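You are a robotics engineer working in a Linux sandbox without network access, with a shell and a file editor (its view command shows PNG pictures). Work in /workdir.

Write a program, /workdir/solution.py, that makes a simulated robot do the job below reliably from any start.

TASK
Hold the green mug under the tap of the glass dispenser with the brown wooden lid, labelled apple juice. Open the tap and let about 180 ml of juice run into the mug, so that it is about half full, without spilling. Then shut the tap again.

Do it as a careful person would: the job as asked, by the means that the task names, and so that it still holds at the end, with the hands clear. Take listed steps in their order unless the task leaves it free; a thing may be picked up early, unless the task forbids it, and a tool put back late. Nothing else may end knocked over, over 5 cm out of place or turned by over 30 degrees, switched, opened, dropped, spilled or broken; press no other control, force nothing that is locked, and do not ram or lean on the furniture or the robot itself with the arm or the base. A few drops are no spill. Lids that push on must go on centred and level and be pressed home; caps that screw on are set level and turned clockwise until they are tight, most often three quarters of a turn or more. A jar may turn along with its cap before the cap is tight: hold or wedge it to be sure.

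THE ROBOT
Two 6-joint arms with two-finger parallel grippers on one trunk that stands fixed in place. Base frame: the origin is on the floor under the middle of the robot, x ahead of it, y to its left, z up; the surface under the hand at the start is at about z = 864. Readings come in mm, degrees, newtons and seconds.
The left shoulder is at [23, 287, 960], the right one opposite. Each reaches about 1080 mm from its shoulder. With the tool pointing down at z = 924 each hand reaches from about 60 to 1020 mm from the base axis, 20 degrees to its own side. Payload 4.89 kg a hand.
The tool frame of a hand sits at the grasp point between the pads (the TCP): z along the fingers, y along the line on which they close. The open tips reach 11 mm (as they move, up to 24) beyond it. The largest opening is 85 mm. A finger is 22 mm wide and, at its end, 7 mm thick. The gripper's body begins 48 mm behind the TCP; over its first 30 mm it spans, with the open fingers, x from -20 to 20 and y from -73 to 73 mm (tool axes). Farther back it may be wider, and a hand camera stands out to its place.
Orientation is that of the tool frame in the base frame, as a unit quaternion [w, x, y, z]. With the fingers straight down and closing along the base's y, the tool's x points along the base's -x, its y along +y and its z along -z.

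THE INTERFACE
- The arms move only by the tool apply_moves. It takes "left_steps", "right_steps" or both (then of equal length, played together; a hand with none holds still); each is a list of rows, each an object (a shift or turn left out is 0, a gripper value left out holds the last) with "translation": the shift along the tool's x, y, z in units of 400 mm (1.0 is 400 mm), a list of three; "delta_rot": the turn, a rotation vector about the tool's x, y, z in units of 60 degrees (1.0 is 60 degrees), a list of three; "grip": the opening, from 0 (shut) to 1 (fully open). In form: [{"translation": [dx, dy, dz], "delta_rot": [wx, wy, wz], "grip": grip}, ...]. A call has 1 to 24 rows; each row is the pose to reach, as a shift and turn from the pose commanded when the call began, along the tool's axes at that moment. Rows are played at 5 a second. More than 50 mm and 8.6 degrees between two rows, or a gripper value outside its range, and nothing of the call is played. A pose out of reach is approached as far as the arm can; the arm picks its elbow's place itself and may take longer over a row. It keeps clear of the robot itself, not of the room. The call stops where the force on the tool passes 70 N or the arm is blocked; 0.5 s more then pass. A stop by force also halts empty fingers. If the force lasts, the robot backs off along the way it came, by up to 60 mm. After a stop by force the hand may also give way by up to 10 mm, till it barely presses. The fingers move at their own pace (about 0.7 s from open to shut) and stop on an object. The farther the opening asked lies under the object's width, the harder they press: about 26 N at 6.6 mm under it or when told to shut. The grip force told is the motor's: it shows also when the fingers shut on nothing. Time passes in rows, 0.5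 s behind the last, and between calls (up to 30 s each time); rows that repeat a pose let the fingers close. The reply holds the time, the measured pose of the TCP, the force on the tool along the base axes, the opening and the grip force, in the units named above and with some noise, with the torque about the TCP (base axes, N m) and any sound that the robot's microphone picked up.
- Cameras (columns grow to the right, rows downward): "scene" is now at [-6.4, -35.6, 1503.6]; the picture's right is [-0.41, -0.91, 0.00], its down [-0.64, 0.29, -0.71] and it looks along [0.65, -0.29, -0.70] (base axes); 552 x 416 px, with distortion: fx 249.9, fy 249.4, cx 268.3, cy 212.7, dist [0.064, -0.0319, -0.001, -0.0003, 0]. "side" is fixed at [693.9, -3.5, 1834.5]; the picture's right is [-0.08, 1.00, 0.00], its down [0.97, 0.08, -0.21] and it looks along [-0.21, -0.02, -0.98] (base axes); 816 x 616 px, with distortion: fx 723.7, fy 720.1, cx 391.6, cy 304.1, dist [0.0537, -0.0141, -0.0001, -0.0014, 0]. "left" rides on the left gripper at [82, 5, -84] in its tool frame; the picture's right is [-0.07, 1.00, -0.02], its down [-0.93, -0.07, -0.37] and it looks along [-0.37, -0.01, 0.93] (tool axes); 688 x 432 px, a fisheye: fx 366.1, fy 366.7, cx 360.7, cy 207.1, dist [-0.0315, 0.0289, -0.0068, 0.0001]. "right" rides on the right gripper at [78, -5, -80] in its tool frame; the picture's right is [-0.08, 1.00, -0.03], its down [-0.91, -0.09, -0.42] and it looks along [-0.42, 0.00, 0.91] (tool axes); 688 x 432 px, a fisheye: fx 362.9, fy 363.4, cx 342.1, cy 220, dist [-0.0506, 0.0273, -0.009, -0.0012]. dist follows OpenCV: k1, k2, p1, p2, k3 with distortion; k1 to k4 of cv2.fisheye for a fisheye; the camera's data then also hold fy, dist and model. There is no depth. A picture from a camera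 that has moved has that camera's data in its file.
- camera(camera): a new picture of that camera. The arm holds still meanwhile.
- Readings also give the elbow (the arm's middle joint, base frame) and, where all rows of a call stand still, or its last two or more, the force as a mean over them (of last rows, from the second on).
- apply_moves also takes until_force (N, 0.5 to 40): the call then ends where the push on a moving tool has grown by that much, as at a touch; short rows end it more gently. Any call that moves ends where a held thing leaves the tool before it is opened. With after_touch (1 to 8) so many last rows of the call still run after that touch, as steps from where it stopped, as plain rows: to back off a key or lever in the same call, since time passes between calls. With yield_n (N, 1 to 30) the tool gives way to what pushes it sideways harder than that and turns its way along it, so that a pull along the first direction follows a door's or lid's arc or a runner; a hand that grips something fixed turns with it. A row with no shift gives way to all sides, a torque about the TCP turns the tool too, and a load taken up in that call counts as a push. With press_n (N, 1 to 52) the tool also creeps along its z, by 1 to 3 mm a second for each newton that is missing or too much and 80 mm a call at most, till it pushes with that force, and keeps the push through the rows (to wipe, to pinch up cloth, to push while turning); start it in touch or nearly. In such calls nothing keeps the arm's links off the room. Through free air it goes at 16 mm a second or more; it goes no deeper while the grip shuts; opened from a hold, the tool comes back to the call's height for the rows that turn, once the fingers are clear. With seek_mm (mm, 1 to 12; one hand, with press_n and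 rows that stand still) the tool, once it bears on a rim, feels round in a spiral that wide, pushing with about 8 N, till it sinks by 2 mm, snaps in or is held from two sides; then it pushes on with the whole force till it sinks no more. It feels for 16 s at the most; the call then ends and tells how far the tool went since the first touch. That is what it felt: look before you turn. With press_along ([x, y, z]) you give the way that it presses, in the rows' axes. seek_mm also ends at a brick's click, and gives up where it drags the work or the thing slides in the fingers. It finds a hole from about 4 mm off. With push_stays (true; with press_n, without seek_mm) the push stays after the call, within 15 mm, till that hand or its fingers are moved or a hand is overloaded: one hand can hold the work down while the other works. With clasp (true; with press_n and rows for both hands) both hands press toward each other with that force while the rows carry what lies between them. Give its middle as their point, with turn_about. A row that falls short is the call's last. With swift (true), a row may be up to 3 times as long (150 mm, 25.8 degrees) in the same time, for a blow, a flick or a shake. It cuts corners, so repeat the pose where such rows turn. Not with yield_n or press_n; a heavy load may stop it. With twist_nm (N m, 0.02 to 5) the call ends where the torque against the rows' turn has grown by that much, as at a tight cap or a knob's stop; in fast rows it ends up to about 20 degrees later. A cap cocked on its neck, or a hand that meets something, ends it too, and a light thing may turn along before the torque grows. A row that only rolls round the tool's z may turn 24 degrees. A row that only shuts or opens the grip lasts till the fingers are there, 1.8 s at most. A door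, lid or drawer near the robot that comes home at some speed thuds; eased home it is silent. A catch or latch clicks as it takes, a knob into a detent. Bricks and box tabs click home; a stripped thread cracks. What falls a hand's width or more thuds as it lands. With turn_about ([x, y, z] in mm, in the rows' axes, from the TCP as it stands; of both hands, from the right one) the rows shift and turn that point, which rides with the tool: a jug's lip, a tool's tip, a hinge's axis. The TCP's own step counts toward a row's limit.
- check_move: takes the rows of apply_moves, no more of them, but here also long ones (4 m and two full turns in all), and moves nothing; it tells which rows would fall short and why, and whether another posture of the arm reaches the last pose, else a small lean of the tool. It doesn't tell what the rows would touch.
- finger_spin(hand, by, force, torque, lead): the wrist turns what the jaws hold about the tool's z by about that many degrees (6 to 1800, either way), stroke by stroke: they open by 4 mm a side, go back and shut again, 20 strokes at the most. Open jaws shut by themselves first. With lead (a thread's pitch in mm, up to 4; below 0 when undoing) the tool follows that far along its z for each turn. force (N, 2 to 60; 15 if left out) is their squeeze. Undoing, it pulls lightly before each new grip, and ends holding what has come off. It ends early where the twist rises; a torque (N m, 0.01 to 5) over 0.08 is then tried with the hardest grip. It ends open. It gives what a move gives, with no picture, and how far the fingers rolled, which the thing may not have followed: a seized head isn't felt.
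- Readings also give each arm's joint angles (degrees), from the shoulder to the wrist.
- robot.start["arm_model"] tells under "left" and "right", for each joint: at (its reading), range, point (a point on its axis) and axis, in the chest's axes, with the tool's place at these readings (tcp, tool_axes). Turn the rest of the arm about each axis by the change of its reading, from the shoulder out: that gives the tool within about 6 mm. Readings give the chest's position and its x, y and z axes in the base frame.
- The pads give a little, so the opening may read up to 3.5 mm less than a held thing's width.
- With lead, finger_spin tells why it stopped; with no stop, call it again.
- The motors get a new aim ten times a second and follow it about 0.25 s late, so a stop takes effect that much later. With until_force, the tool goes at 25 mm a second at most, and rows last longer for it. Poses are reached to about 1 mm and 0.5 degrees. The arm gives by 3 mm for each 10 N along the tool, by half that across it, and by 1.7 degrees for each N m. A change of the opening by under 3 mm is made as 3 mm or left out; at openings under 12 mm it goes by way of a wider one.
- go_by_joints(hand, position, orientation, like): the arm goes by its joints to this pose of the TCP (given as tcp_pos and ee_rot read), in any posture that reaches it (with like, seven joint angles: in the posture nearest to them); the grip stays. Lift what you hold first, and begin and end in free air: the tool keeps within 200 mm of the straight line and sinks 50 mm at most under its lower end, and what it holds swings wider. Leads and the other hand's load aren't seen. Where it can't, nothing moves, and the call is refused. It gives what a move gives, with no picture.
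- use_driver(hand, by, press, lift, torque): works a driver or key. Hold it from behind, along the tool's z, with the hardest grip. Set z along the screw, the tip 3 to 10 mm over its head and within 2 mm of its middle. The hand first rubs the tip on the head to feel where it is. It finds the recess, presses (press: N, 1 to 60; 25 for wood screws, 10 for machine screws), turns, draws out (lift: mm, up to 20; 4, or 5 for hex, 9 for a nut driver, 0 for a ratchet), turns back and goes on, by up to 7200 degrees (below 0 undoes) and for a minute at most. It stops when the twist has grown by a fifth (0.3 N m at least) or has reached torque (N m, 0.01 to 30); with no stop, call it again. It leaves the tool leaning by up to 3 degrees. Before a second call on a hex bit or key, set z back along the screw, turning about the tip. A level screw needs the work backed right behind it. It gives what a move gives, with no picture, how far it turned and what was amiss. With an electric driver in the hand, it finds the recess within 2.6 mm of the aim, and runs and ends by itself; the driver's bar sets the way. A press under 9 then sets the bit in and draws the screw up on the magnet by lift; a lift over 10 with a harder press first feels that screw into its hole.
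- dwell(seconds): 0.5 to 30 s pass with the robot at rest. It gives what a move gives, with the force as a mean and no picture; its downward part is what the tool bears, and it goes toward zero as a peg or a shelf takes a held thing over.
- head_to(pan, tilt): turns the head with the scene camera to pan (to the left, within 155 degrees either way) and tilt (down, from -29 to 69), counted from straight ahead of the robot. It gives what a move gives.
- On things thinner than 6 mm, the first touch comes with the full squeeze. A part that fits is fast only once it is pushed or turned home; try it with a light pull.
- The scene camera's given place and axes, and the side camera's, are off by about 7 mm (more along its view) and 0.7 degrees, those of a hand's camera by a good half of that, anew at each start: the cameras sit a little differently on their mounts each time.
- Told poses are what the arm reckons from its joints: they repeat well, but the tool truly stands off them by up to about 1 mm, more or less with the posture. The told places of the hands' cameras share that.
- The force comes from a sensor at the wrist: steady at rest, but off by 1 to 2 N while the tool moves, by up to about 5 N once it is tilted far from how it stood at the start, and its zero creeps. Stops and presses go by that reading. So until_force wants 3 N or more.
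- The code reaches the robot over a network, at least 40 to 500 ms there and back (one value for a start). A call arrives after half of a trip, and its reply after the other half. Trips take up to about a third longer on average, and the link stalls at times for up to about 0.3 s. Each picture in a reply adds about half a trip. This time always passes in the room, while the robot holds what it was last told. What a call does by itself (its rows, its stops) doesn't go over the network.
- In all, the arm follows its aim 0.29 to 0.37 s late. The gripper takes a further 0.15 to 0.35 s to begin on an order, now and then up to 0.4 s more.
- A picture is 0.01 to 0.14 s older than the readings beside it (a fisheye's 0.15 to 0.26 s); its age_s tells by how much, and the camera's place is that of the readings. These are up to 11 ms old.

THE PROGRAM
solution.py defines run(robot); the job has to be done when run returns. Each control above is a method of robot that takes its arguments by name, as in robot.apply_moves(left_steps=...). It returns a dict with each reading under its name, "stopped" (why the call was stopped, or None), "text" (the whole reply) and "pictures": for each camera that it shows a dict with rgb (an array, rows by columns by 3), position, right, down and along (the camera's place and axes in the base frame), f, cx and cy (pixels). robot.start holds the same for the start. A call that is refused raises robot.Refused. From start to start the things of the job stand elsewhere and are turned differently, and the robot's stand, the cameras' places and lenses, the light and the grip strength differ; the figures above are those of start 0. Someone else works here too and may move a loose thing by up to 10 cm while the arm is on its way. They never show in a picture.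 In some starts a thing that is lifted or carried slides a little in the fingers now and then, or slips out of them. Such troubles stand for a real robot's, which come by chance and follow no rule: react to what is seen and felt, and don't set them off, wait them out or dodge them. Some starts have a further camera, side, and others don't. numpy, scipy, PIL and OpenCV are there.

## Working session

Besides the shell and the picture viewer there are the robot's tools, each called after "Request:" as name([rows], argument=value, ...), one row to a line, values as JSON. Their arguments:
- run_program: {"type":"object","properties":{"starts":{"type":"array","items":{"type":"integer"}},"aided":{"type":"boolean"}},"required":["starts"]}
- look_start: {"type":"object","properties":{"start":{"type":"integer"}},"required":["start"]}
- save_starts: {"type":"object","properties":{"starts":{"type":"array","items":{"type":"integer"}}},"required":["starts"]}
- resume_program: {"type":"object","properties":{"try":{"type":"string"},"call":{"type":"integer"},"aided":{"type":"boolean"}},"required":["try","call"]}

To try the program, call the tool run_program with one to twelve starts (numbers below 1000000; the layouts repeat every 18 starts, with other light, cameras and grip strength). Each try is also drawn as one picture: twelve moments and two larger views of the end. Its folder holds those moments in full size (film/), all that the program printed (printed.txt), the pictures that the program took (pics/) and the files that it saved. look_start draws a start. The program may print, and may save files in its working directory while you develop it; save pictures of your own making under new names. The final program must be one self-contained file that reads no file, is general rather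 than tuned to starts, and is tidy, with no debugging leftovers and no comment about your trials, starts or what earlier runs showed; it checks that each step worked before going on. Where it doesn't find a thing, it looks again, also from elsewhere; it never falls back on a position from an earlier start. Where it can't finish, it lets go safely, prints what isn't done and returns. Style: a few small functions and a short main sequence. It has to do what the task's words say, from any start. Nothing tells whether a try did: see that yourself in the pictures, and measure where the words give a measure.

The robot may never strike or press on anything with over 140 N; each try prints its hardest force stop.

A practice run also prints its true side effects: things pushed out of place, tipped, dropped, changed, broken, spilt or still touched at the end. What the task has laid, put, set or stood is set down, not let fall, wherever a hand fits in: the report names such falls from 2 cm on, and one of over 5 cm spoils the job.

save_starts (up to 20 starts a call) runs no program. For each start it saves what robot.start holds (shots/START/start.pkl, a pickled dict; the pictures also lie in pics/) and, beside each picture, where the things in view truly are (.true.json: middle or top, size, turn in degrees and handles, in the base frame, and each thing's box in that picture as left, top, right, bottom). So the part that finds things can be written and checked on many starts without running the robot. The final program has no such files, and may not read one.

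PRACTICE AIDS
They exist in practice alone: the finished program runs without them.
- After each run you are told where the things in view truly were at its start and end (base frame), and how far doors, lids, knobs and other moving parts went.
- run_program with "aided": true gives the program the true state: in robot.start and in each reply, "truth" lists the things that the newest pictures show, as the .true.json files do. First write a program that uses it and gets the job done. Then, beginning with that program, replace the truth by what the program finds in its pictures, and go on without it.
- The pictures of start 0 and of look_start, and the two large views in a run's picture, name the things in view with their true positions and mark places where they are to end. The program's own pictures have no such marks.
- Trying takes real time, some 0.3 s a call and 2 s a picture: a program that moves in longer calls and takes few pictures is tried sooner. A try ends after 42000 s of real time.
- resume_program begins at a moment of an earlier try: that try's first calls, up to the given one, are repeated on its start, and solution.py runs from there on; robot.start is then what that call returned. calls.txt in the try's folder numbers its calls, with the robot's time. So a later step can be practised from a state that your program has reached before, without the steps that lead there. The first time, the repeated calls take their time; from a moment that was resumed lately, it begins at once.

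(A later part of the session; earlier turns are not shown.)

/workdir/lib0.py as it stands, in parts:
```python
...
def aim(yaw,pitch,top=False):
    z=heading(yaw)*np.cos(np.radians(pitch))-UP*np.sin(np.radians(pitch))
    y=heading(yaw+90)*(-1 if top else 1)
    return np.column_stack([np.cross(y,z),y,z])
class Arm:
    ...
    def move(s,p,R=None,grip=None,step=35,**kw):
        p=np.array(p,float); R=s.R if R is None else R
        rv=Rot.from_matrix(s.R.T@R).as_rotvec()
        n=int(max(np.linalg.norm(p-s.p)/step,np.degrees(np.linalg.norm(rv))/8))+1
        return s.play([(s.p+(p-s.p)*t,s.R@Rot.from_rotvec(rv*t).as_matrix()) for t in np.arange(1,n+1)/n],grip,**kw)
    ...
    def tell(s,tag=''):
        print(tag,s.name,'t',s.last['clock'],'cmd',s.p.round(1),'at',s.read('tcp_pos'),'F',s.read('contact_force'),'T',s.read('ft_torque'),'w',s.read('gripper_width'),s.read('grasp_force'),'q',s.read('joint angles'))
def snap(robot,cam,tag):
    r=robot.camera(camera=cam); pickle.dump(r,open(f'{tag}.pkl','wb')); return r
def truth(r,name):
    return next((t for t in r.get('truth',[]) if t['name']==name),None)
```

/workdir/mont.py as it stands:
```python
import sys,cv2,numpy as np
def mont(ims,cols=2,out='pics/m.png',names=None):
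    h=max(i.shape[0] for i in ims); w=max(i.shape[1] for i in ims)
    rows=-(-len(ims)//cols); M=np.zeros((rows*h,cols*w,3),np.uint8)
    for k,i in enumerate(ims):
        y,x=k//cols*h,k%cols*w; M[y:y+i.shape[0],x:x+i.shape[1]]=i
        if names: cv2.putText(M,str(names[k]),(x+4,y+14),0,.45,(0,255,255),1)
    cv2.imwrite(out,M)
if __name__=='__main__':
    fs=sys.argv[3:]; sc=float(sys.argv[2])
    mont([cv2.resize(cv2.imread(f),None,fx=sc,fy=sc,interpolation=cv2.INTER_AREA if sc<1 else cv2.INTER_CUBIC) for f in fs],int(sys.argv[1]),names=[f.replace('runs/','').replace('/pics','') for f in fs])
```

View /workdir/pics/m.png

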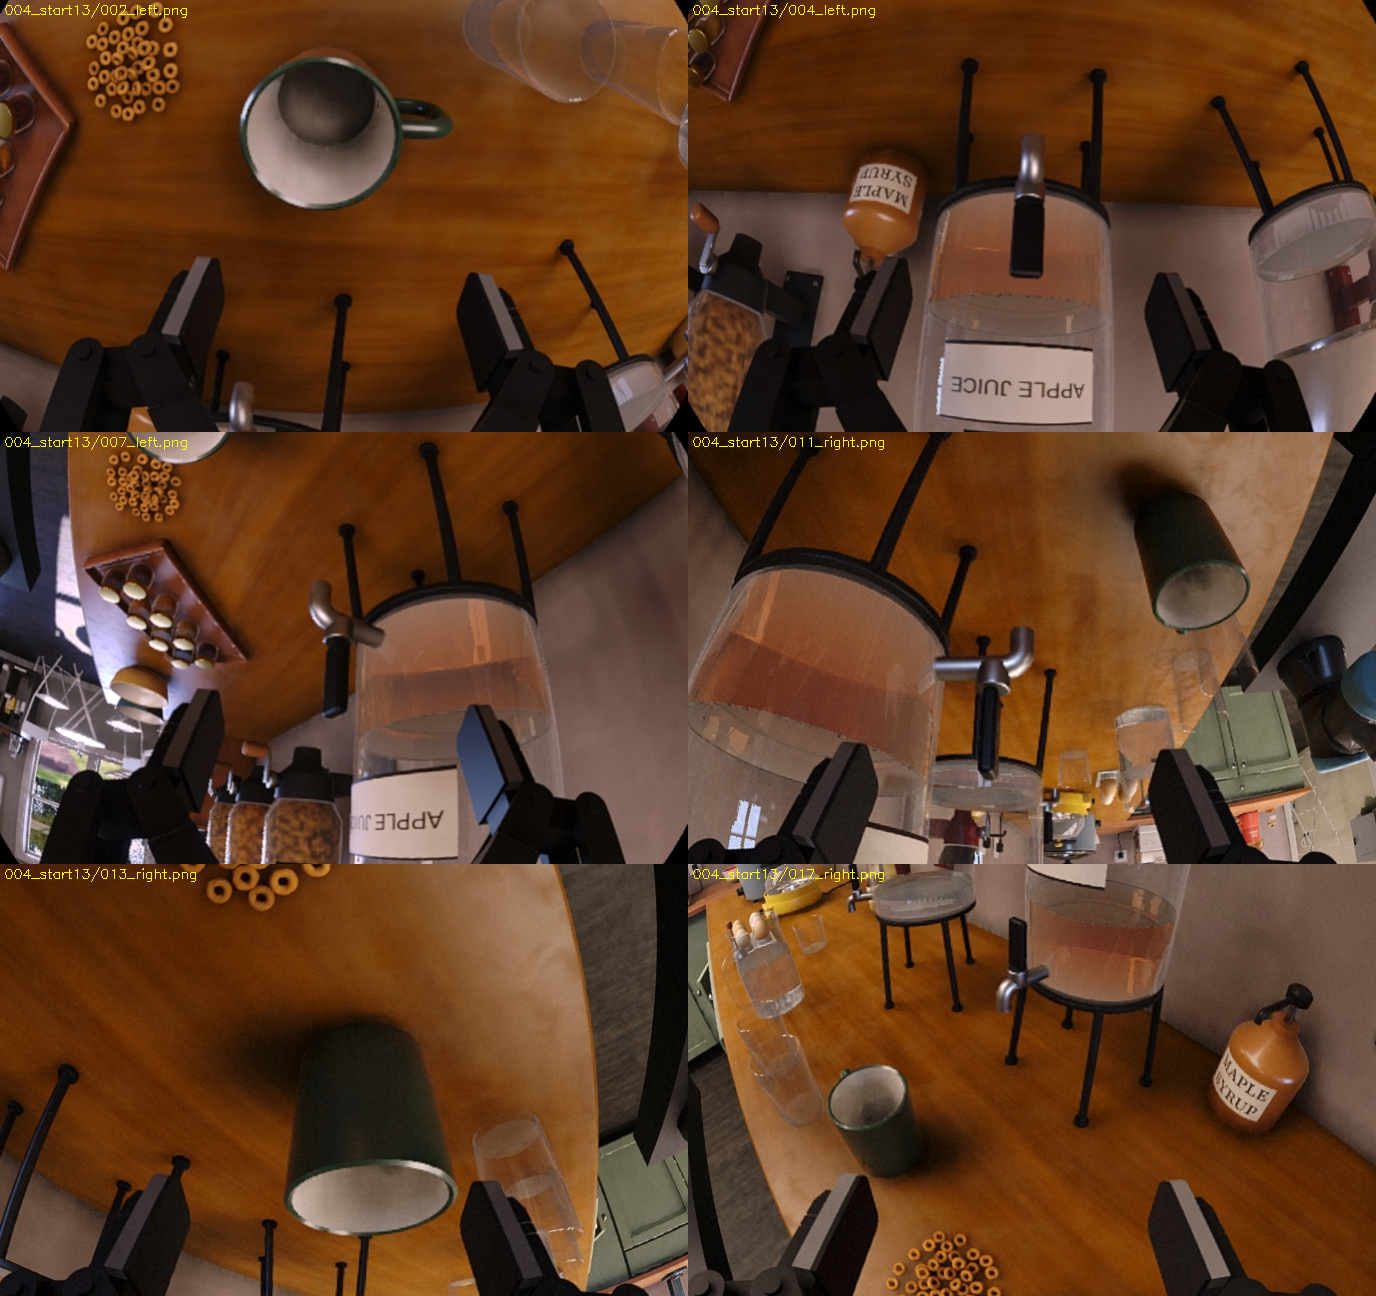

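View /workdir/runs/004_start13/film.png

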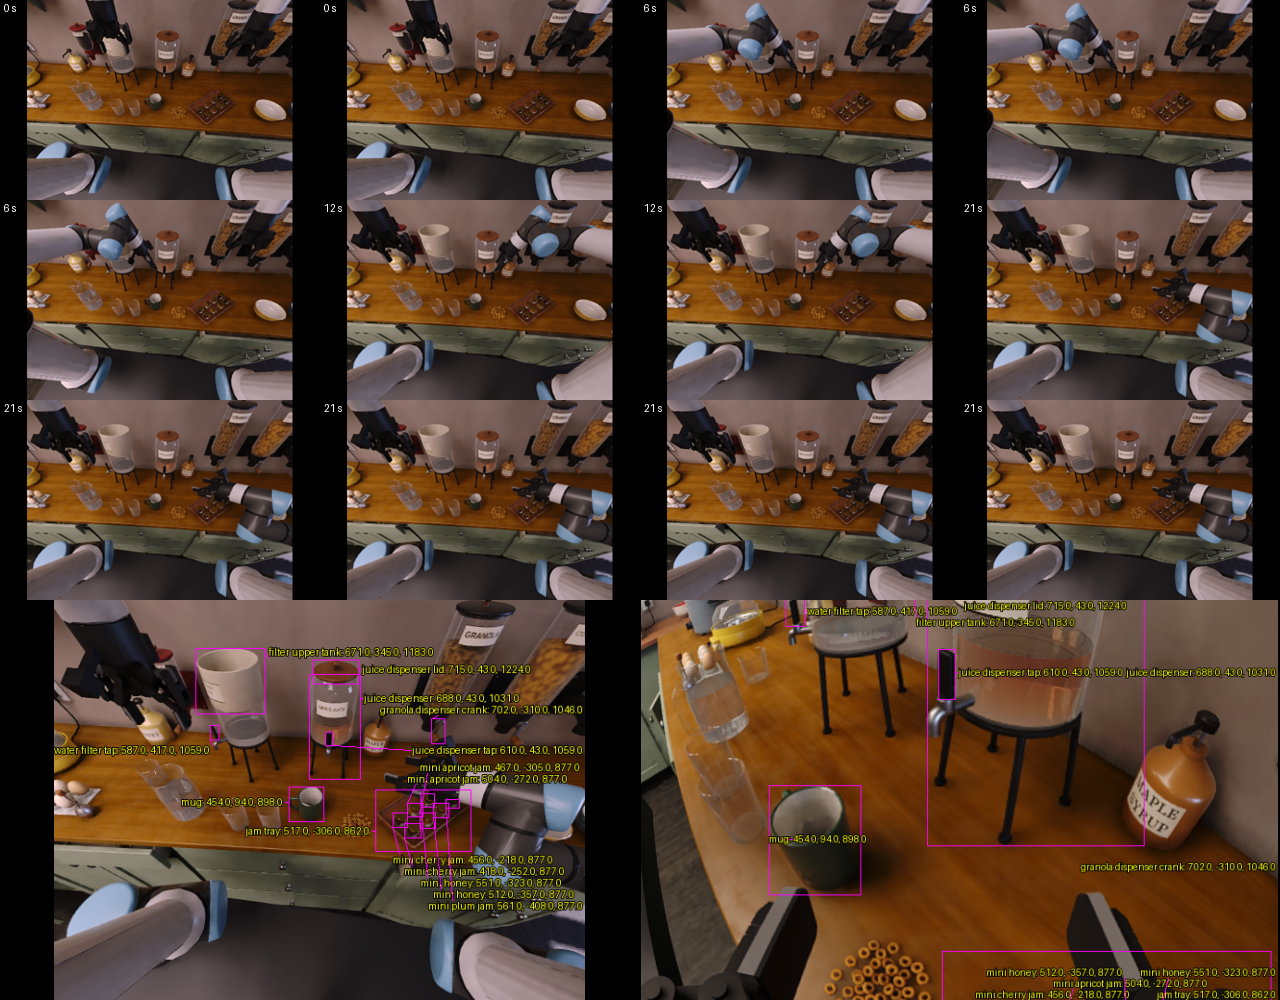

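```bash
cd /workdir; cat > vis.py <<'E'
import json,numpy as np,cv2,pickle
def load(p):
    d=json.load(open(p.replace('.png','.json'))); d={k:(np.array(v) if isinstance(v,list) else v) for k,v in d.items()}
    d['rgb']=cv2.imread(p)[:,:,::-1].copy(); return d
def axes(c): return np.array([c['right'],c['down'],c['along']])
def project(c,P):
    v=(np.asarray(P,float)-c['position'])@axes(c).T; d=c['dist']
    if c['model']=='fisheye':
        r=np.hypot(v[...,0],v[...,1])+1e-9; t=np.arctan2(r,v[...,2]); s=t*np.polyval([*d[::-1],1],t*t)/r
        x,y=v[...,0]*s,v[...,1]*s
    else:
        a,b=v[...,0]/v[...,2],v[...,1]/v[...,2]; r=a*a+b*b; s=1+d[0]*r+d[1]*r*r+d[4]*r**3
        x=a*s+2*d[2]*a*b+d[3]*(r+2*a*a); y=b*s+d[2]*(r+2*b*b)+2*d[3]*a*b
    return np.stack([c['cx']+c['f']*x,c['cy']+c['fy']*y],-1)
def rays(c,uv):
    K=np.array([[c['f'],0,c['cx']],[0,c['fy'],c['cy']],[0,0,1.]]); uv=np.asarray(uv,float).reshape(-1,1,2)
    f=cv2.fisheye.undistortPoints if c['model']=='fisheye' else cv2.undistortPoints
    n=f(uv,K,np.asarray(c['dist'],float)).reshape(-1,2); v=np.c_[n,np.ones(len(n))]@axes(c)
    return v/np.linalg.norm(v,axis=1,keepdims=True)
def onplane(c,uv,val,ax=2):
    v=rays(c,uv); return c['position']+v*((val-c['position'][ax])/v[:,ax])[:,None]
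def ortho(c,o,u,v,ru,rv,s=5):
    a,b=np.meshgrid(np.arange(ru[0],ru[1],1/s),np.arange(rv[1],rv[0],-1/s))
    uv=project(c,np.array(o,float)+a[...,None]*np.array(u)+b[...,None]*np.array(v)).astype(np.float32)
    im=cv2.remap(c['rgb'],uv[...,0],uv[...,1],cv2.INTER_CUBIC)[:,:,::-1].copy()
    im=(255*(im/255.)**.6).astype(np.uint8)
    for x in range(int(ru[0]),int(ru[1]),10):
        X=int((x-ru[0])*s); im[::4,X]=(255,255,0); cv2.putText(im,str(x),(X+1,30),0,.35,(0,255,255),1)
    for y in range(int(rv[0])+10,int(rv[1]),10):
        Y=int((rv[1]-y)*s); im[Y,::4]=(255,255,0); cv2.putText(im,str(y),(1,Y-1),0,.35,(0,255,255),1)
    return im
E
python3 -c "
from vis import *; from mont import mont
D='runs/004_start13/pics/'
a,b,c,d,e,f=[load(D+n+'.png') for n in ['002_left','004_left','007_left','011_right','013_right','017_right']]
mont([ortho(a,[454,94,943],[0,1,0],[-1,0,0],(-60,80),(-60,60)),ortho(b,[606,43,1037],[0,1,0],[0,0,1],(-70,70),(-50,70)),ortho(d,[610,43,1037],[1,0,0],[0,0,1],(-70,70),(-50,70)),ortho(b,[715,43,855],[0,1,0],[1,0,0],(-110,110),(-100,100),3)])
"
```

```text
(no output)
```

View /workdir/pics/m.png

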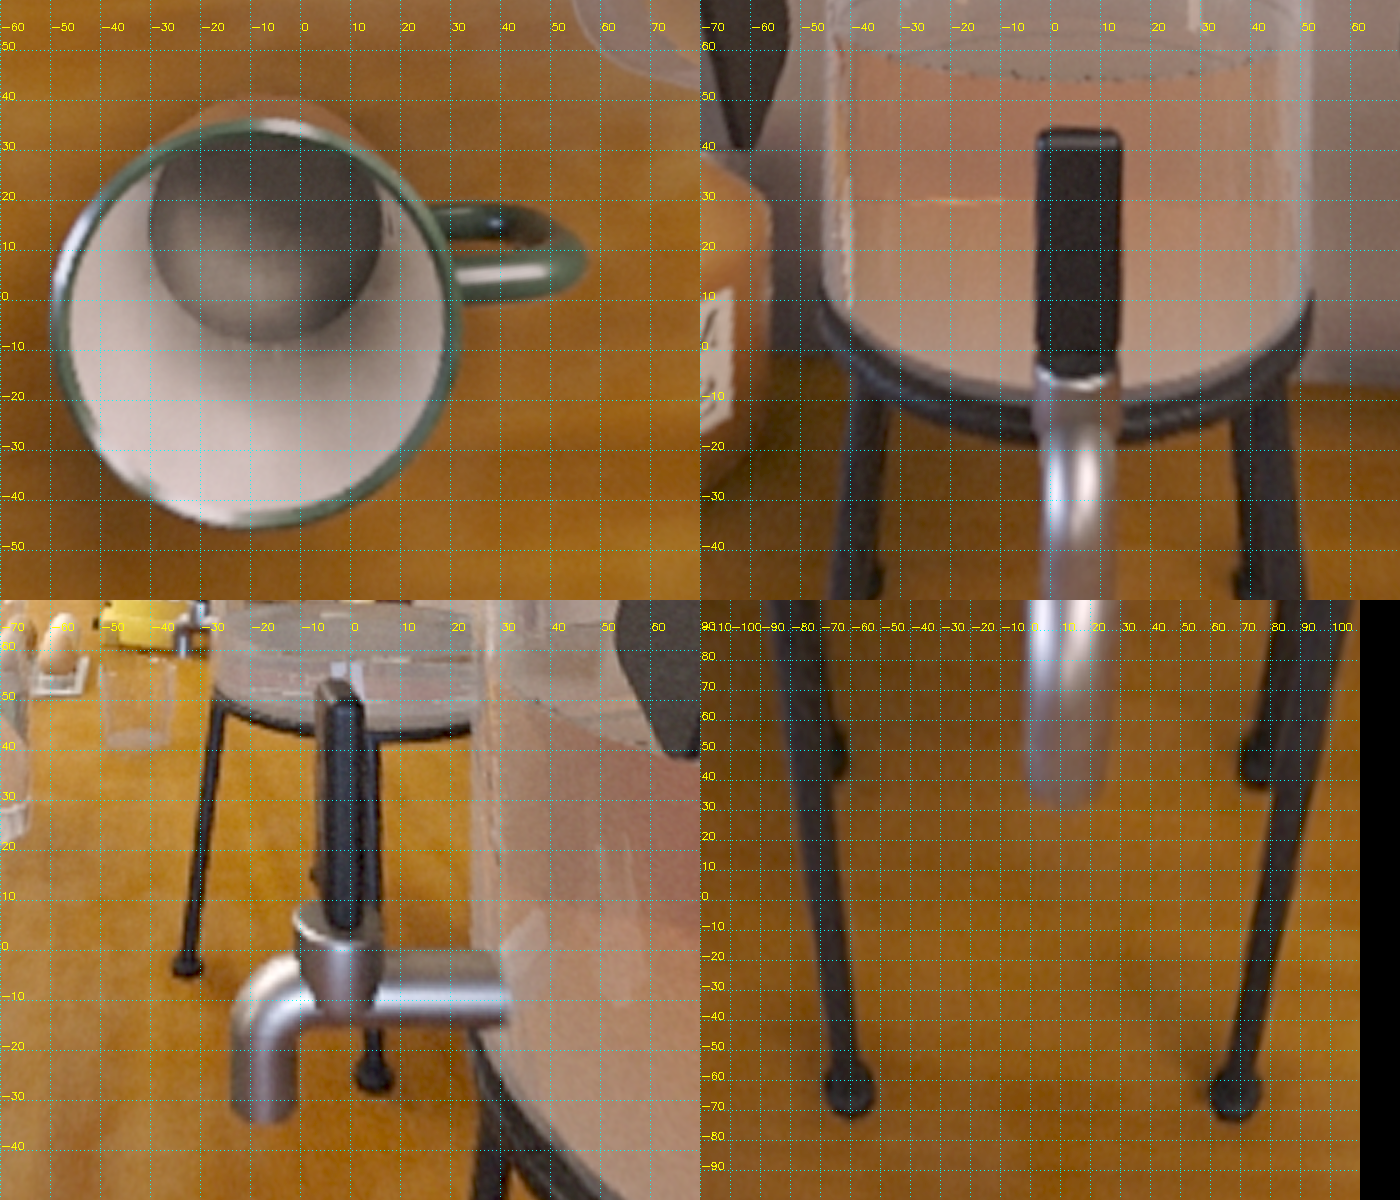

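```bash
cd /workdir; cat > e2.py <<'E'
np.set_printoptions(suppress=True,linewidth=200)
def run(robot):
    L,R=Arm(robot,'left'),Arm(robot,'right')
    def dw(t,tag):
        r=robot.dwell(seconds=t); print(tag,r['clock'],'RF',r['right_contact_force'],r['right_ft_torque'],r['right_gripper_width'],r['right_grasp_force'],r['right_tcp_pos'],'LF',r['left_contact_force'],r['left_ft_torque'],r['left_gripper_width'],(truth(r,'juice dispenser tap') or {}).get('now'),[ (truth(r,'mug') or {}).get(k) for k in ('centre','tilt')],r.get('sound'));return r
    mug=np.array([459.3,81.5,944.]); piv=np.array([610,43,1037.])
    L.move([350,350,1280],aim(0,90))
    G=aim(60,45); g=mug-[0,0,20]
    R.move(g-G[:,2]*70+[0,0,60],G); R.move(g-G[:,2]*60); snap(robot,'right','a')
    R.move(g,until_force=5); R.tell('in'); snap(robot,'right','b')
    r=dw(1,'open'); print(r['text'])
    R.move(g,grip=0); R.tell('shut'); dw(1,'shut')
    R.move(g+[0,0,15],step=5); dw(1,'lift'); dw(1,'lift');snap(robot,'right','c')
    R.move([594,43,g[2]+15],aim(70,45),step=12); R.tell('under'); 
    for i in range(3): dw(2,'under')
    T=aim(0,60); t=piv+[0,0,35]
    L.move(t-T[:,2]*60+[-30,0,60],T,grip=40); L.move(t-T[:,2]*50); L.tell(); snap(robot,'left','d')
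    L.move(t,until_force=5); L.tell(); snap(robot,'left','e'); dw(1,'pre')
    L.move(t,grip=10); dw(1,'pinch'); snap(robot,'scene','s');snap(robot,'side','s2')
    def turn(a):
        Q=Rot.from_rotvec([0,-a,0],degrees=True).as_matrix(); L.move(piv+Q@(t-piv),Q@T)
    for a in (5,10,15,20,25,30):
        turn(a); dw(1,f'a{a}'); dw(1,f'a{a}'); r=snap(robot,'left',f'a{a}'); print(truth(r,'juice dispenser tap'))
    turn(0)
    for i in range(4): dw(2,'closed')
    r=snap(robot,'left','z'); snap(robot,'scene','s3'); print(truth(r,'mug'))
    L.move(t,grip=40); L.move(t-T[:,2]*60); snap(robot,'left','z2')
    R.move(R.p-[0,0,25],until_force=6); R.tell('down'); R.move(R.p,grip=85); R.move(R.p-R.R[:,2]*80); dw(1,'end')
E
cat lib0.py e2.py > solution.py
```

```text
(no output)
```

Request:
run_program(starts=[13], aided=true)

```text
start 13: the program ran to its end; ended at 88 s after 65 calls; force stops 0; side effects: none; picture: runs/005_start13/film.png
truly, at the start (base frame, mm): mug middle [454.0, 94.0, 898.0], turned 130.0 degrees; granola dispenser crank middle [702.0, -310.0, 1046.0], turned to 0.0 degrees (shut 0.0, open 360.0); granola dispenser lid middle [777.0, -305.0, 1354.0], turned -86.0 degrees; filter upper tank middle [671.0, 345.0, 1183.0], turned -131.0 degrees; water filter tap middle [587.0, 417.0, 1059.0], turned to 0.0 degrees (shut 0.0, open 60.0); juice dispenser tap middle [610.0, 43.0, 1059.0], turned to 0.0 degrees (shut 0.0, open 60.0); mini apricot jam middle [504.0, -272.0, 877.0], turned -64.0 degrees; mini apricot jam middle [467.0, -305.0, 877.0], turned -47.0 degrees; mini honey middle [551.0, -323.0, 877.0], turned -60.0 degrees; mini honey middle [512.0, -357.0, 877.0], turned -22.0 degrees; juice dispenser lid middle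 [715.0, 43.0, 1224.0], turned -90.0 degrees; mini cherry jam middle [456.0, -218.0, 877.0], turned -30.0 degrees; mini cherry jam middle [418.0, -252.0, 877.0], turned -30.0 degrees; water filter middle [650.0, 363.0, 991.0], turned -131.0 degrees; jam tray middle [517.0, -306.0, 862.0], turned -48.0 degrees; mini plum jam middle [600.0, -373.0, 877.0], turned -34.0 degrees
truly, at the end (base frame, mm): mug middle [584.0, 48.0, 898.0], turned 142.0 degrees; juice dispenser tap middle [609.0, 43.0, 1059.0], turned to 0.0 degrees (shut 0.0, open 60.0); juice dispenser middle [688.0, 43.0, 1031.0], turned -90.0 degrees; juice dispenser lid middle [714.0, 43.0, 1224.0], turned -90.0 degrees; mini cherry jam middle [456.0, -218.0, 877.0], turned -30.0 degrees; maple syrup pump middle [828.0, -143.0, 1029.0], slid to -0.0 (shut 0.0, open 13.0); mini apricot jam middle [504.0, -272.0, 877.0], turned -64.0 degrees; juice glass middle [388.0, 204.0, 902.0], turned -133.0 degrees; mini cherry jam middle [418.0, -252.0, 877.0], turned -30.0 degrees; maple syrup crock middle [844.0, -146.0, 923.0], turned -103.0 degrees; filter upper tank middle [671.0, 345.0, 1183.0], turned -131.0 degrees; granola dispenser crank middle [702.0, -310.0, 1046.0], turned to 0.0 degrees (shut 0.0, open 360.0); jam tray middle [517.0, -306.0, 862.0], turned -48.0 degrees; water filter middle [650.0, 363.0, 991.0], turned -131.0 degrees; mini honey middle [551.0, -323.0, 877.0], turned -60.0 degrees; mini apricot jam middle [467.0, -305.0, 877.0], turned -47.0 degrees
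truly, parts that move: granola dispenser crank turns from 0 (shut) to 360 (open) degrees: 0 at the start, 0 to 0 on the way, 0 at the end; water filter tap turns from 0 (shut) to 60 (open) degrees: 0 at the start, 0 to 0 on the way, 0 at the end; juice dispenser tap turns from 0 (shut) to 60 (open) degrees: 0 at the start, 0 to 29.6 on the way, 0 at the end; buffet top drawer slides from 0 (shut) to 380 (open) mm: 0 at the start, 0 to 0 on the way, 0 at the end; maple syrup pump slides from 0 (shut) to 13 (open) mm: -0 at the start, -0 to -0 on the way, -0 at the end
s': 'turns', 'axis': [0.0, -1.0, 0.0], 'pivot': [609.0, 43.0, 1037.0], 'now': 19.2, 'shut_open': [0.0, 60.0]}
a25 62.0 RF [1.5, -0.9, 2.9] [0.12, 0.13, 0.03] 81.5 83.6 [593.7, 42.5, 941.7] LF [-0.1, -0.2, 2.7] [0.32, 0.09, 0.73] 18.0 24.5 [[584.0, 48.0, 898.0], 0] None
a25 63.6 RF [0.4, -2.2, 2.8] [0.24, 0.1, 0.07] 81.5 83.8 [593.8, 42.5, 941.7] LF [1.6, 2.5, 1.8] [-0.32, -0.05, -0.5] 18.0 24.6 [[584.0, 48.0, 898.0], 0] None
{'name': 'juice dispenser tap', 'centre': [600.0, 43.0, 1057.0], 'handles': [[597.0, 43.0, 1064.0]], 'moves': 'turns', 'axis': [0.0, -1.0, 0.0], 'pivot': [609.0, 43.0, 1037.0], 'now': 24.6, 'shut_open': [0.0, 60.0]}
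a30 66.1 RF [0.2, -1.9, 3.3] [0.25, 0.15, 0.1] 81.5 83.3 [593.7, 42.5, 941.7] LF [-0.2, 1.7, 2.2] [-0.18, -0.05, -0.8] 18.0 29.5 [[584.0, 48.0, 898.0], 0] None
a30 67.6 RF [-0.6, -0.1, 3.6] [0.36, -0.17, 0.06] 81.5 84.0 [593.7, 42.4, 941.7] LF [-1.7, 0.8, 2.8] [0.05, 0.05, -0.11] 18.0 29.6 [[584.0, 48.0, 898.0], 0] None
{'name': 'juice dispenser tap', 'centre': [598.0, 43.0, 1056.0], 'handles': [[595.0, 43.0, 1063.0]], 'moves': 'turns', 'axis': [0.0, -1.0, 0.0], 'pivot': [609.0, 43.0, 1037.0], 'now': 29.6, 'shut_open': [0.0, 60.0]}
closed 71.7 RF [0.5, -1.1, 3.1] [0.42, 0.11, 0.1] 81.5 84.4 [593.8, 42.4, 941.7] LF [-2.0, 0.0, 0.5] [-0.46, -0.03, -0.61] 18.0 -0.0 [[584.0, 48.0, 898.0], 0] None
closed 74.3 RF [0.8, -1.5, 2.3] [0.34, 0.02, 0.04] 81.5 83.7 [593.7, 42.4, 941.7] LF [-2.7, -1.9, 0.3] [0.22, 0.11, 0.1] 18.0 -0.0 [[584.0, 48.0, 898.0], 0] None
closed 76.8 RF [-0.4, -2.3, 4.1] [-0.07, 0.08, 0.02] 81.5 84.0 [593.7, 42.4, 941.7] LF [-3.8, -1.9, 0.0] [0.49, 0.12, 0.56] 18.0 0.0 [[584.0, 48.0, 898.0], 0] None
closed 79.4 RF [-0.6, -0.4, 3.9] [-0.1, 0.0, 0.03] 81.5 83.2 [593.8, 42.3, 941.7] LF [-4.1, -1.5, 0.4] [0.49, 0.2, 0.56] 18.0 0.0 [[584.0, 48.0, 898.0], 0] None
{'name': 'mug', 'centre': [584.0, 48.0, 898.0], 'size': [108.0, 90.0, 92.0], 'yaw': 142.0, 'tilt': 0, 'foot_top_z': [852.0, 944.0], 'handles': [[571.0, 104.0, 904.0]]}
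STOP right stopped in row 1 (right hand): the force on the tool changed by as much as was asked; the commanded pose now lies on the row's line, as far along as the tool got
down right t 83.7 cmd [593.6  42.4 941.7] at [593.6  42.4 941.7] F [ 0.3 -0.5 -1.1] T [ 0.24 -0.13  0.08] w 81.5 83.7 q [ 18.6  26.3   0.  109.5 167.9  56.3 -41.6]
end 87.7 RF [0.8, -0.8, -0.7] [0.14, 0.06, 0.06] 85.1 0.0 [574.4, -10.2, 998.1] LF [-0.1, 0.2, 0.3] [-0.03, 0.02, -0.01] 40.3 0.0 [[584.0, 48.0, 898.0], 0] None
```

```bash
cd /workdir; grep -v "^{\|^left_\|^chest\|^head" runs/005_start13/printed.txt | cut -c1-230 | head -48; ls runs/005_start13/pics/*.png | tail -n +5 | xargs python3 mont.py 4 0.7
```

```text
in right t 8.7 cmd [459.3  81.5 924. ] at [459.1  81.7 924.2] F [ 0.7 -1.6 -0.2] T [0.17 0.08 0.14] w 85.1 0.0 q [ 31.9  22.    0.  124.1 187.7  70.5 -20.8]
open 10.3 RF [0.6, -1.5, 0.1] [0.14, 0.09, 0.13] 85.1 0.0 [459.0, 81.7, 924.2] LF [0.6, -0.1, 0.2] [-0.02, 0.09, 0.02] 85.1 0.0 [[454.0, 94.0, 898.0], 0] None
clock: 10.3
right_tcp_pos: [459.0, 81.7, 924.2]
right_ee_rot: [0.332, -0.463, 0.799, 0.192]
right_contact_force: [0.6, -1.5, 0.1]
right_mean force: [0.71, -1.44, -0.17]
right_ft_torque: [0.14, 0.09, 0.13]
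right_gripper_width: 85.1
right_grasp_force: 0.0
right_joint angles: [31.9, 22.0, 0.0, 124.1, 187.7, 70.5, -20.8]
right_elbow: [192.0, -329.7, 1353.9]
shut right t 12.2 cmd [459.3  81.5 924. ] at [459.   81.7 924.4] F [ 1.1 -0.5  0.1] T [ 0.26 -0.17  0.12] w 81.2 80.6 q [ 31.9  22.    0.  124.1 187.6  70.4 -20.8]
shut 13.7 RF [0.1, -1.9, -0.7] [0.26, 0.04, 0.16] 81.2 80.4 [459.0, 81.7, 924.4] LF [0.5, 0.1, 0.2] [-0.05, 0.07, 0.01] 85.1 0.0 [[455.0, 94.0, 898.0], 0] None
lift 16.7 RF [1.0, -1.1, -5.8] [0.13, 0.07, 0.12] 81.2 80.2 [459.5, 81.1, 938.5] LF [0.5, -0.5, 0.0] [0.04, 0.07, 0.01] 85.1 0.0 [[455.0, 94.0, 912.0], 0] None
lift 18.3 RF [0.7, -1.0, -5.7] [0.12, 0.04, 0.09] 81.2 80.8 [459.5, 81.1, 938.5] LF [0.4, 0.0, 0.2] [-0.02, 0.06, 0.01] 85.1 0.0 [[455.0, 94.0, 912.0], 0] None
under right t 21.4 cmd [594.  43. 939.] at [594.   42.4 941.7] F [-0.6 -1.2  1.8] T [0.19 0.06 0.08] w 81.5 84.4 q [ 18.6  26.4   0.  109.4 167.6  56.4 -41.7]
under 24.0 RF [0.5, -1.8, 2.2] [0.22, 0.03, 0.0] 81.5 83.4 [593.9, 42.3, 941.7] LF [0.3, -0.1, -0.1] [0.01, 0.04, 0.01] 85.1 0.0 [[584.0, 48.0, 898.0], 0] None
under 26.6 RF [0.6, -1.8, 2.6] [0.18, 0.11, 0.05] 81.5 84.2 [593.9, 42.3, 941.7] LF [0.4, 0.0, 0.1] [-0.01, 0.06, 0.02] 85.1 0.0 [[584.0, 48.0, 898.0], 0] None
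under 29.2 RF [-0.2, -2.0, 3.2] [-0.04, 0.03, 0.04] 81.5 83.8 [593.8, 42.4, 941.7] LF [0.3, 0.1, 0.0] [-0.02, 0.05, 0.02] 85.1 0.0 [[584.0, 48.0, 898.0], 0] None
 left t 34.3 cmd [ 585.    43.  1115.3] at [ 585.7   44.2 1115.3] F [-0.4  0.1  0.8] T [-0.01  0.05  0.01] w 40.0 0.1 q [ 28.8   9.1   0.   95.6 131.6 103.8  25.5]
 left t 37.9 cmd [ 610.   43. 1072.] at [ 610.5   43.2 1071.7] F [-0.6 -0.1  0.4] T [ 0.03 -0.05  0.03] w 40.0 0.1 q [ 27.7  13.5   0.   97.1 137.7 103.3  24.4]
pre 39.5 RF [0.5, -1.9, 2.8] [0.22, 0.08, 0.04] 81.5 84.1 [593.8, 42.4, 941.7] LF [-0.4, -0.4, 0.5] [0.06, 0.0, 0.05] 40.0 0.0 [[584.0, 48.0, 898.0], 0] None
pinch 43.1 RF [0.2, 0.2, 3.4] [0.39, -0.04, 0.06] 81.5 83.8 [593.8, 42.4, 941.7] LF [0.4, 0.7, 0.4] [-0.19, -0.07, -0.36] 18.0 0.0 [[584.0, 48.0, 898.0], 0] None
a5 45.8 RF [-0.7, -2.5, 4.6] [-0.13, 0.06, 0.0] 81.5 83.5 [593.9, 42.4, 941.7] LF [3.5, 0.7, 0.9] [-0.08, -0.1, -0.32] 18.0 4.8 [[584.0, 48.0, 898.0], 0] None
a5 47.3 RF [0.8, -0.2, 3.2] [0.54, 0.06, 0.03] 81.5 84.1 [593.9, 42.4, 941.7] LF [1.1, 0.7, 2.6] [0.41, 0.01, 0.67] 18.0 4.7 [[584.0, 48.0, 898.0], 0] None
a10 49.8 RF [0.5, -0.4, 2.5] [0.39, -0.01, 0.1] 81.5 84.0 [593.9, 42.5, 941.7] LF [-0.5, 2.7, 2.3] [-0.21, 0.08, -0.19] 18.0 9.6 [[584.0, 48.0, 898.0], 0] None
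a10 51.4 RF [-0.3, -0.5, 4.7] [0.31, -0.04, 0.07] 81.5 84.2 [593.9, 42.4, 941.7] LF [0.9, 3.0, 1.5] [-0.47, 0.01, -0.69] 18.0 9.6 [[584.0, 48.0, 898.0], 0] None
a15 53.9 RF [0.4, -2.0, 2.1] [0.32, -0.01, 0.06] 81.5 83.5 [593.8, 42.4, 941.7] LF [-0.8, -0.3, 0.9] [0.38, 0.23, 0.82] 18.0 14.4 [[584.0, 48.0, 898.0], 0] None
a15 55.5 RF [-0.3, -2.8, 2.6] [0.27, 0.12, 0.08] 81.5 83.4 [593.8, 42.4, 941.7] LF [-1.5, -0.3, 0.9] [0.34, 0.22, 0.82] 18.0 14.4 [[584.0, 48.0, 898.0], 0] None
a20 58.0 RF [-1.0, -1.4, 3.0] [0.22, -0.05, 0.03] 81.5 84.2 [593.7, 42.5, 941.7] LF [-0.7, 1.6, 0.6] [-0.34, 0.06, -0.81] 18.0 19.2 [[584.0, 48.0, 898.0], 0] None
a20 59.5 RF [-1.2, -1.9, 4.9] [-0.16, -0.01, 0.04] 81.5 83.5 [593.8, 42.4, 941.7] LF [-1.4, 1.5, 0.8] [-0.31, 0.1, -0.77] 18.0 19.2 [[584.0, 48.0, 898.0], 0] None
a25 62.0 RF [1.5, -0.9, 2.9] [0.12, 0.13, 0.03] 81.5 83.6 [593.7, 42.5, 941.7] LF [-0.1, -0.2, 2.7] [0.32, 0.09, 0.73] 18.0 24.5 [[584.0, 48.0, 898.0], 0] None
a25 63.6 RF [0.4, -2.2, 2.8] [0.24, 0.1, 0.07] 81.5 83.8 [593.8, 42.5, 941.7] LF [1.6, 2.5, 1.8] [-0.32, -0.05, -0.5] 18.0 24.6 [[584.0, 48.0, 898.0], 0] None
a30 66.1 RF [0.2, -1.9, 3.3] [0.25, 0.15, 0.1] 81.5 83.3 [593.7, 42.5, 941.7] LF [-0.2, 1.7, 2.2] [-0.18, -0.05, -0.8] 18.0 29.5 [[584.0, 48.0, 898.0], 0] None
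a30 67.6 RF [-0.6, -0.1, 3.6] [0.36, -0.17, 0.06] 81.5 84.0 [593.7, 42.4, 941.7] LF [-1.7, 0.8, 2.8] [0.05, 0.05, -0.11] 18.0 29.6 [[584.0, 48.0, 898.0], 0] None
closed 71.7 RF [0.5, -1.1, 3.1] [0.42, 0.11, 0.1] 81.5 84.4 [593.8, 42.4, 941.7] LF [-2.0, 0.0, 0.5] [-0.46, -0.03, -0.61] 18.0 -0.0 [[584.0, 48.0, 898.0], 0] None
closed 74.3 RF [0.8, -1.5, 2.3] [0.34, 0.02, 0.04] 81.5 83.7 [593.7, 42.4, 941.7] LF [-2.7, -1.9, 0.3] [0.22, 0.11, 0.1] 18.0 -0.0 [[584.0, 48.0, 898.0], 0] None
closed 76.8 RF [-0.4, -2.3, 4.1] [-0.07, 0.08, 0.02] 81.5 84.0 [593.7, 42.4, 941.7] LF [-3.8, -1.9, 0.0] [0.49, 0.12, 0.56] 18.0 0.0 [[584.0, 48.0, 898.0], 0] None
closed 79.4 RF [-0.6, -0.4, 3.9] [-0.1, 0.0, 0.03] 81.5 83.2 [593.8, 42.3, 941.7] LF [-4.1, -1.5, 0.4] [0.49, 0.2, 0.56] 18.0 0.0 [[584.0, 48.0, 898.0], 0] None
STOP right stopped in row 1 (right hand): the force on the tool changed by as much as was asked; the commanded pose now lies on the row's line, as far along as the tool got
down right t 83.7 cmd [593.6  42.4 941.7] at [593.6  42.4 941.7] F [ 0.3 -0.5 -1.1] T [ 0.24 -0.13  0.08] w 81.5 83.7 q [ 18.6  26.3   0.  109.5 167.9  56.3 -41.6]
end 87.7 RF [0.8, -0.8, -0.7] [0.14, 0.06, 0.06] 85.1 0.0 [574.4, -10.2, 998.1] LF [-0.1, 0.2, 0.3] [-0.03, 0.02, -0.01] 40.3 0.0 [[584.0, 48.0, 898.0], 0] None
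```

View /workdir/pics/m.png

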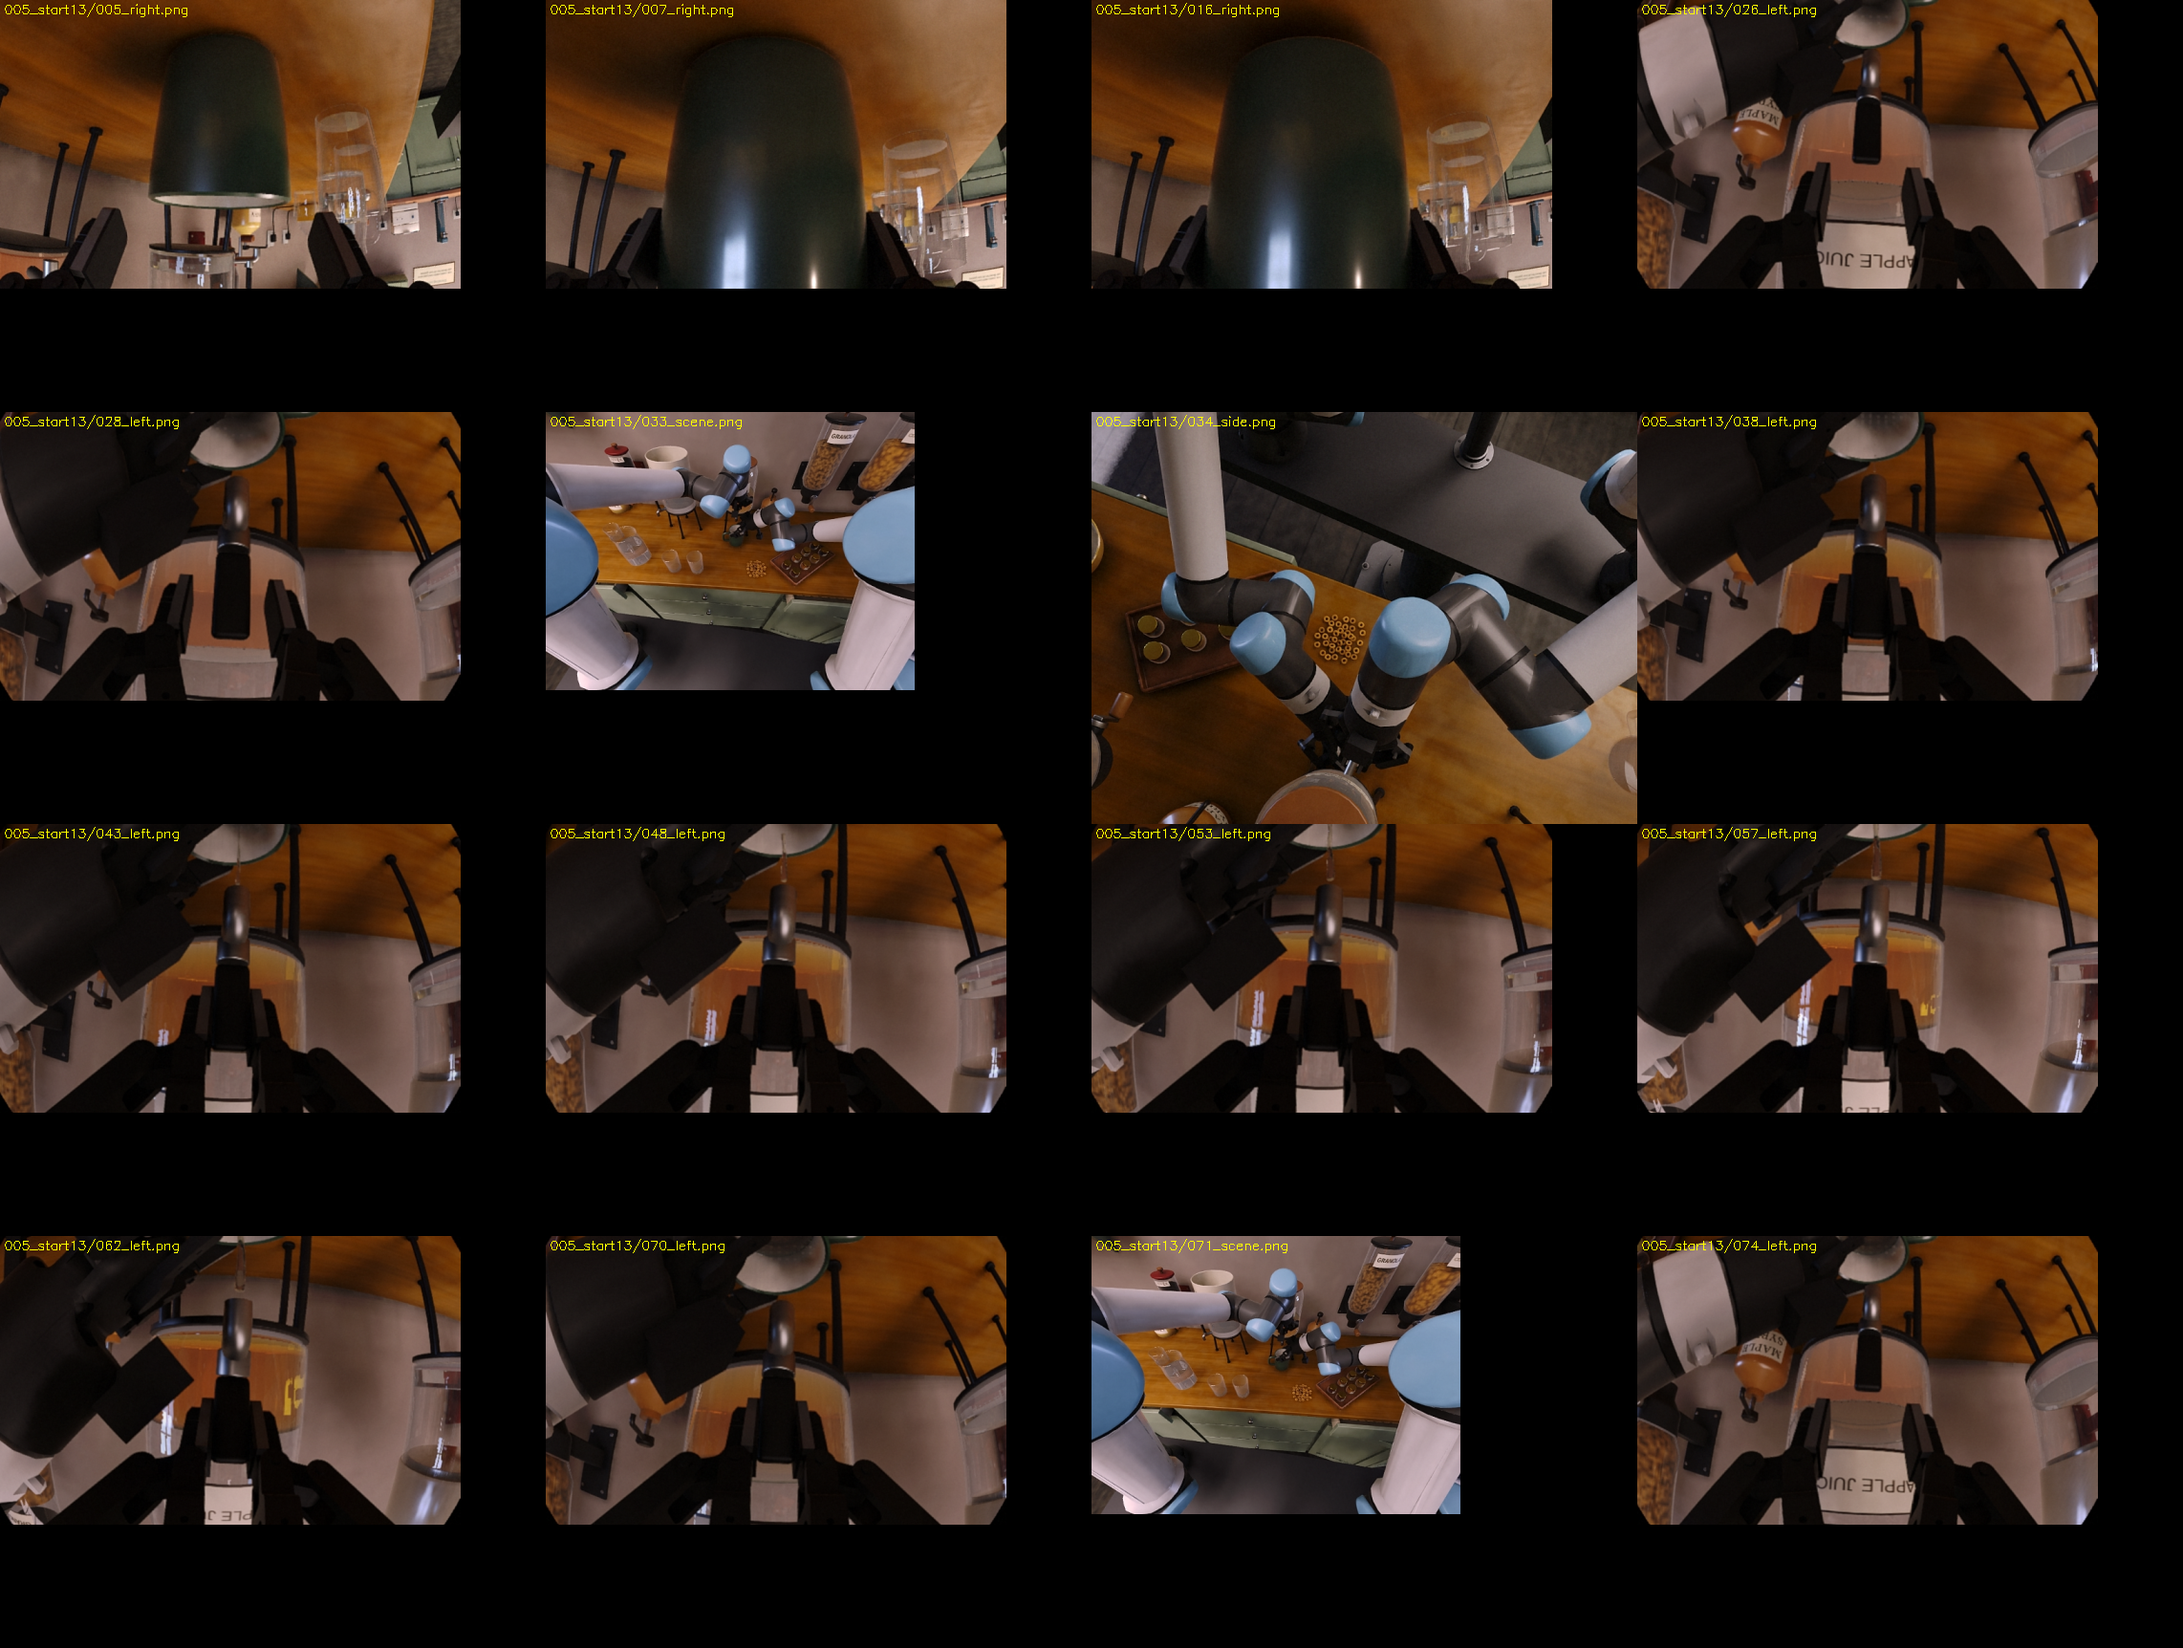

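```bash
cd /workdir; python3 -c "
import cv2,numpy as np; from mont import mont
D='runs/005_start13/'
g=lambda im:(255*(im/255.)**.5).astype(np.uint8)
a=cv2.imread(D+'pics/034_side.png')[350:566,250:594]
b=cv2.imread(D+'pics/033_scene.png')[110:218,210:382]
mont([g(cv2.resize(a,None,fx=2,fy=2,interpolation=2)),g(cv2.resize(b,None,fx=4,fy=4,interpolation=2)),g(cv2.imread(D+'pics/026_left.png')),g(cv2.imread(D+'pics/062_left.png'))])
"; ls runs/005_start13/film
```

```text
00_0s.png
01_12s.png
02_18s.png
03_29s.png
04_34s.png
05_43s.png
06_48s.png
07_60s.png
08_66s.png
09_77s.png
10_80s.png
11_88s.png
```

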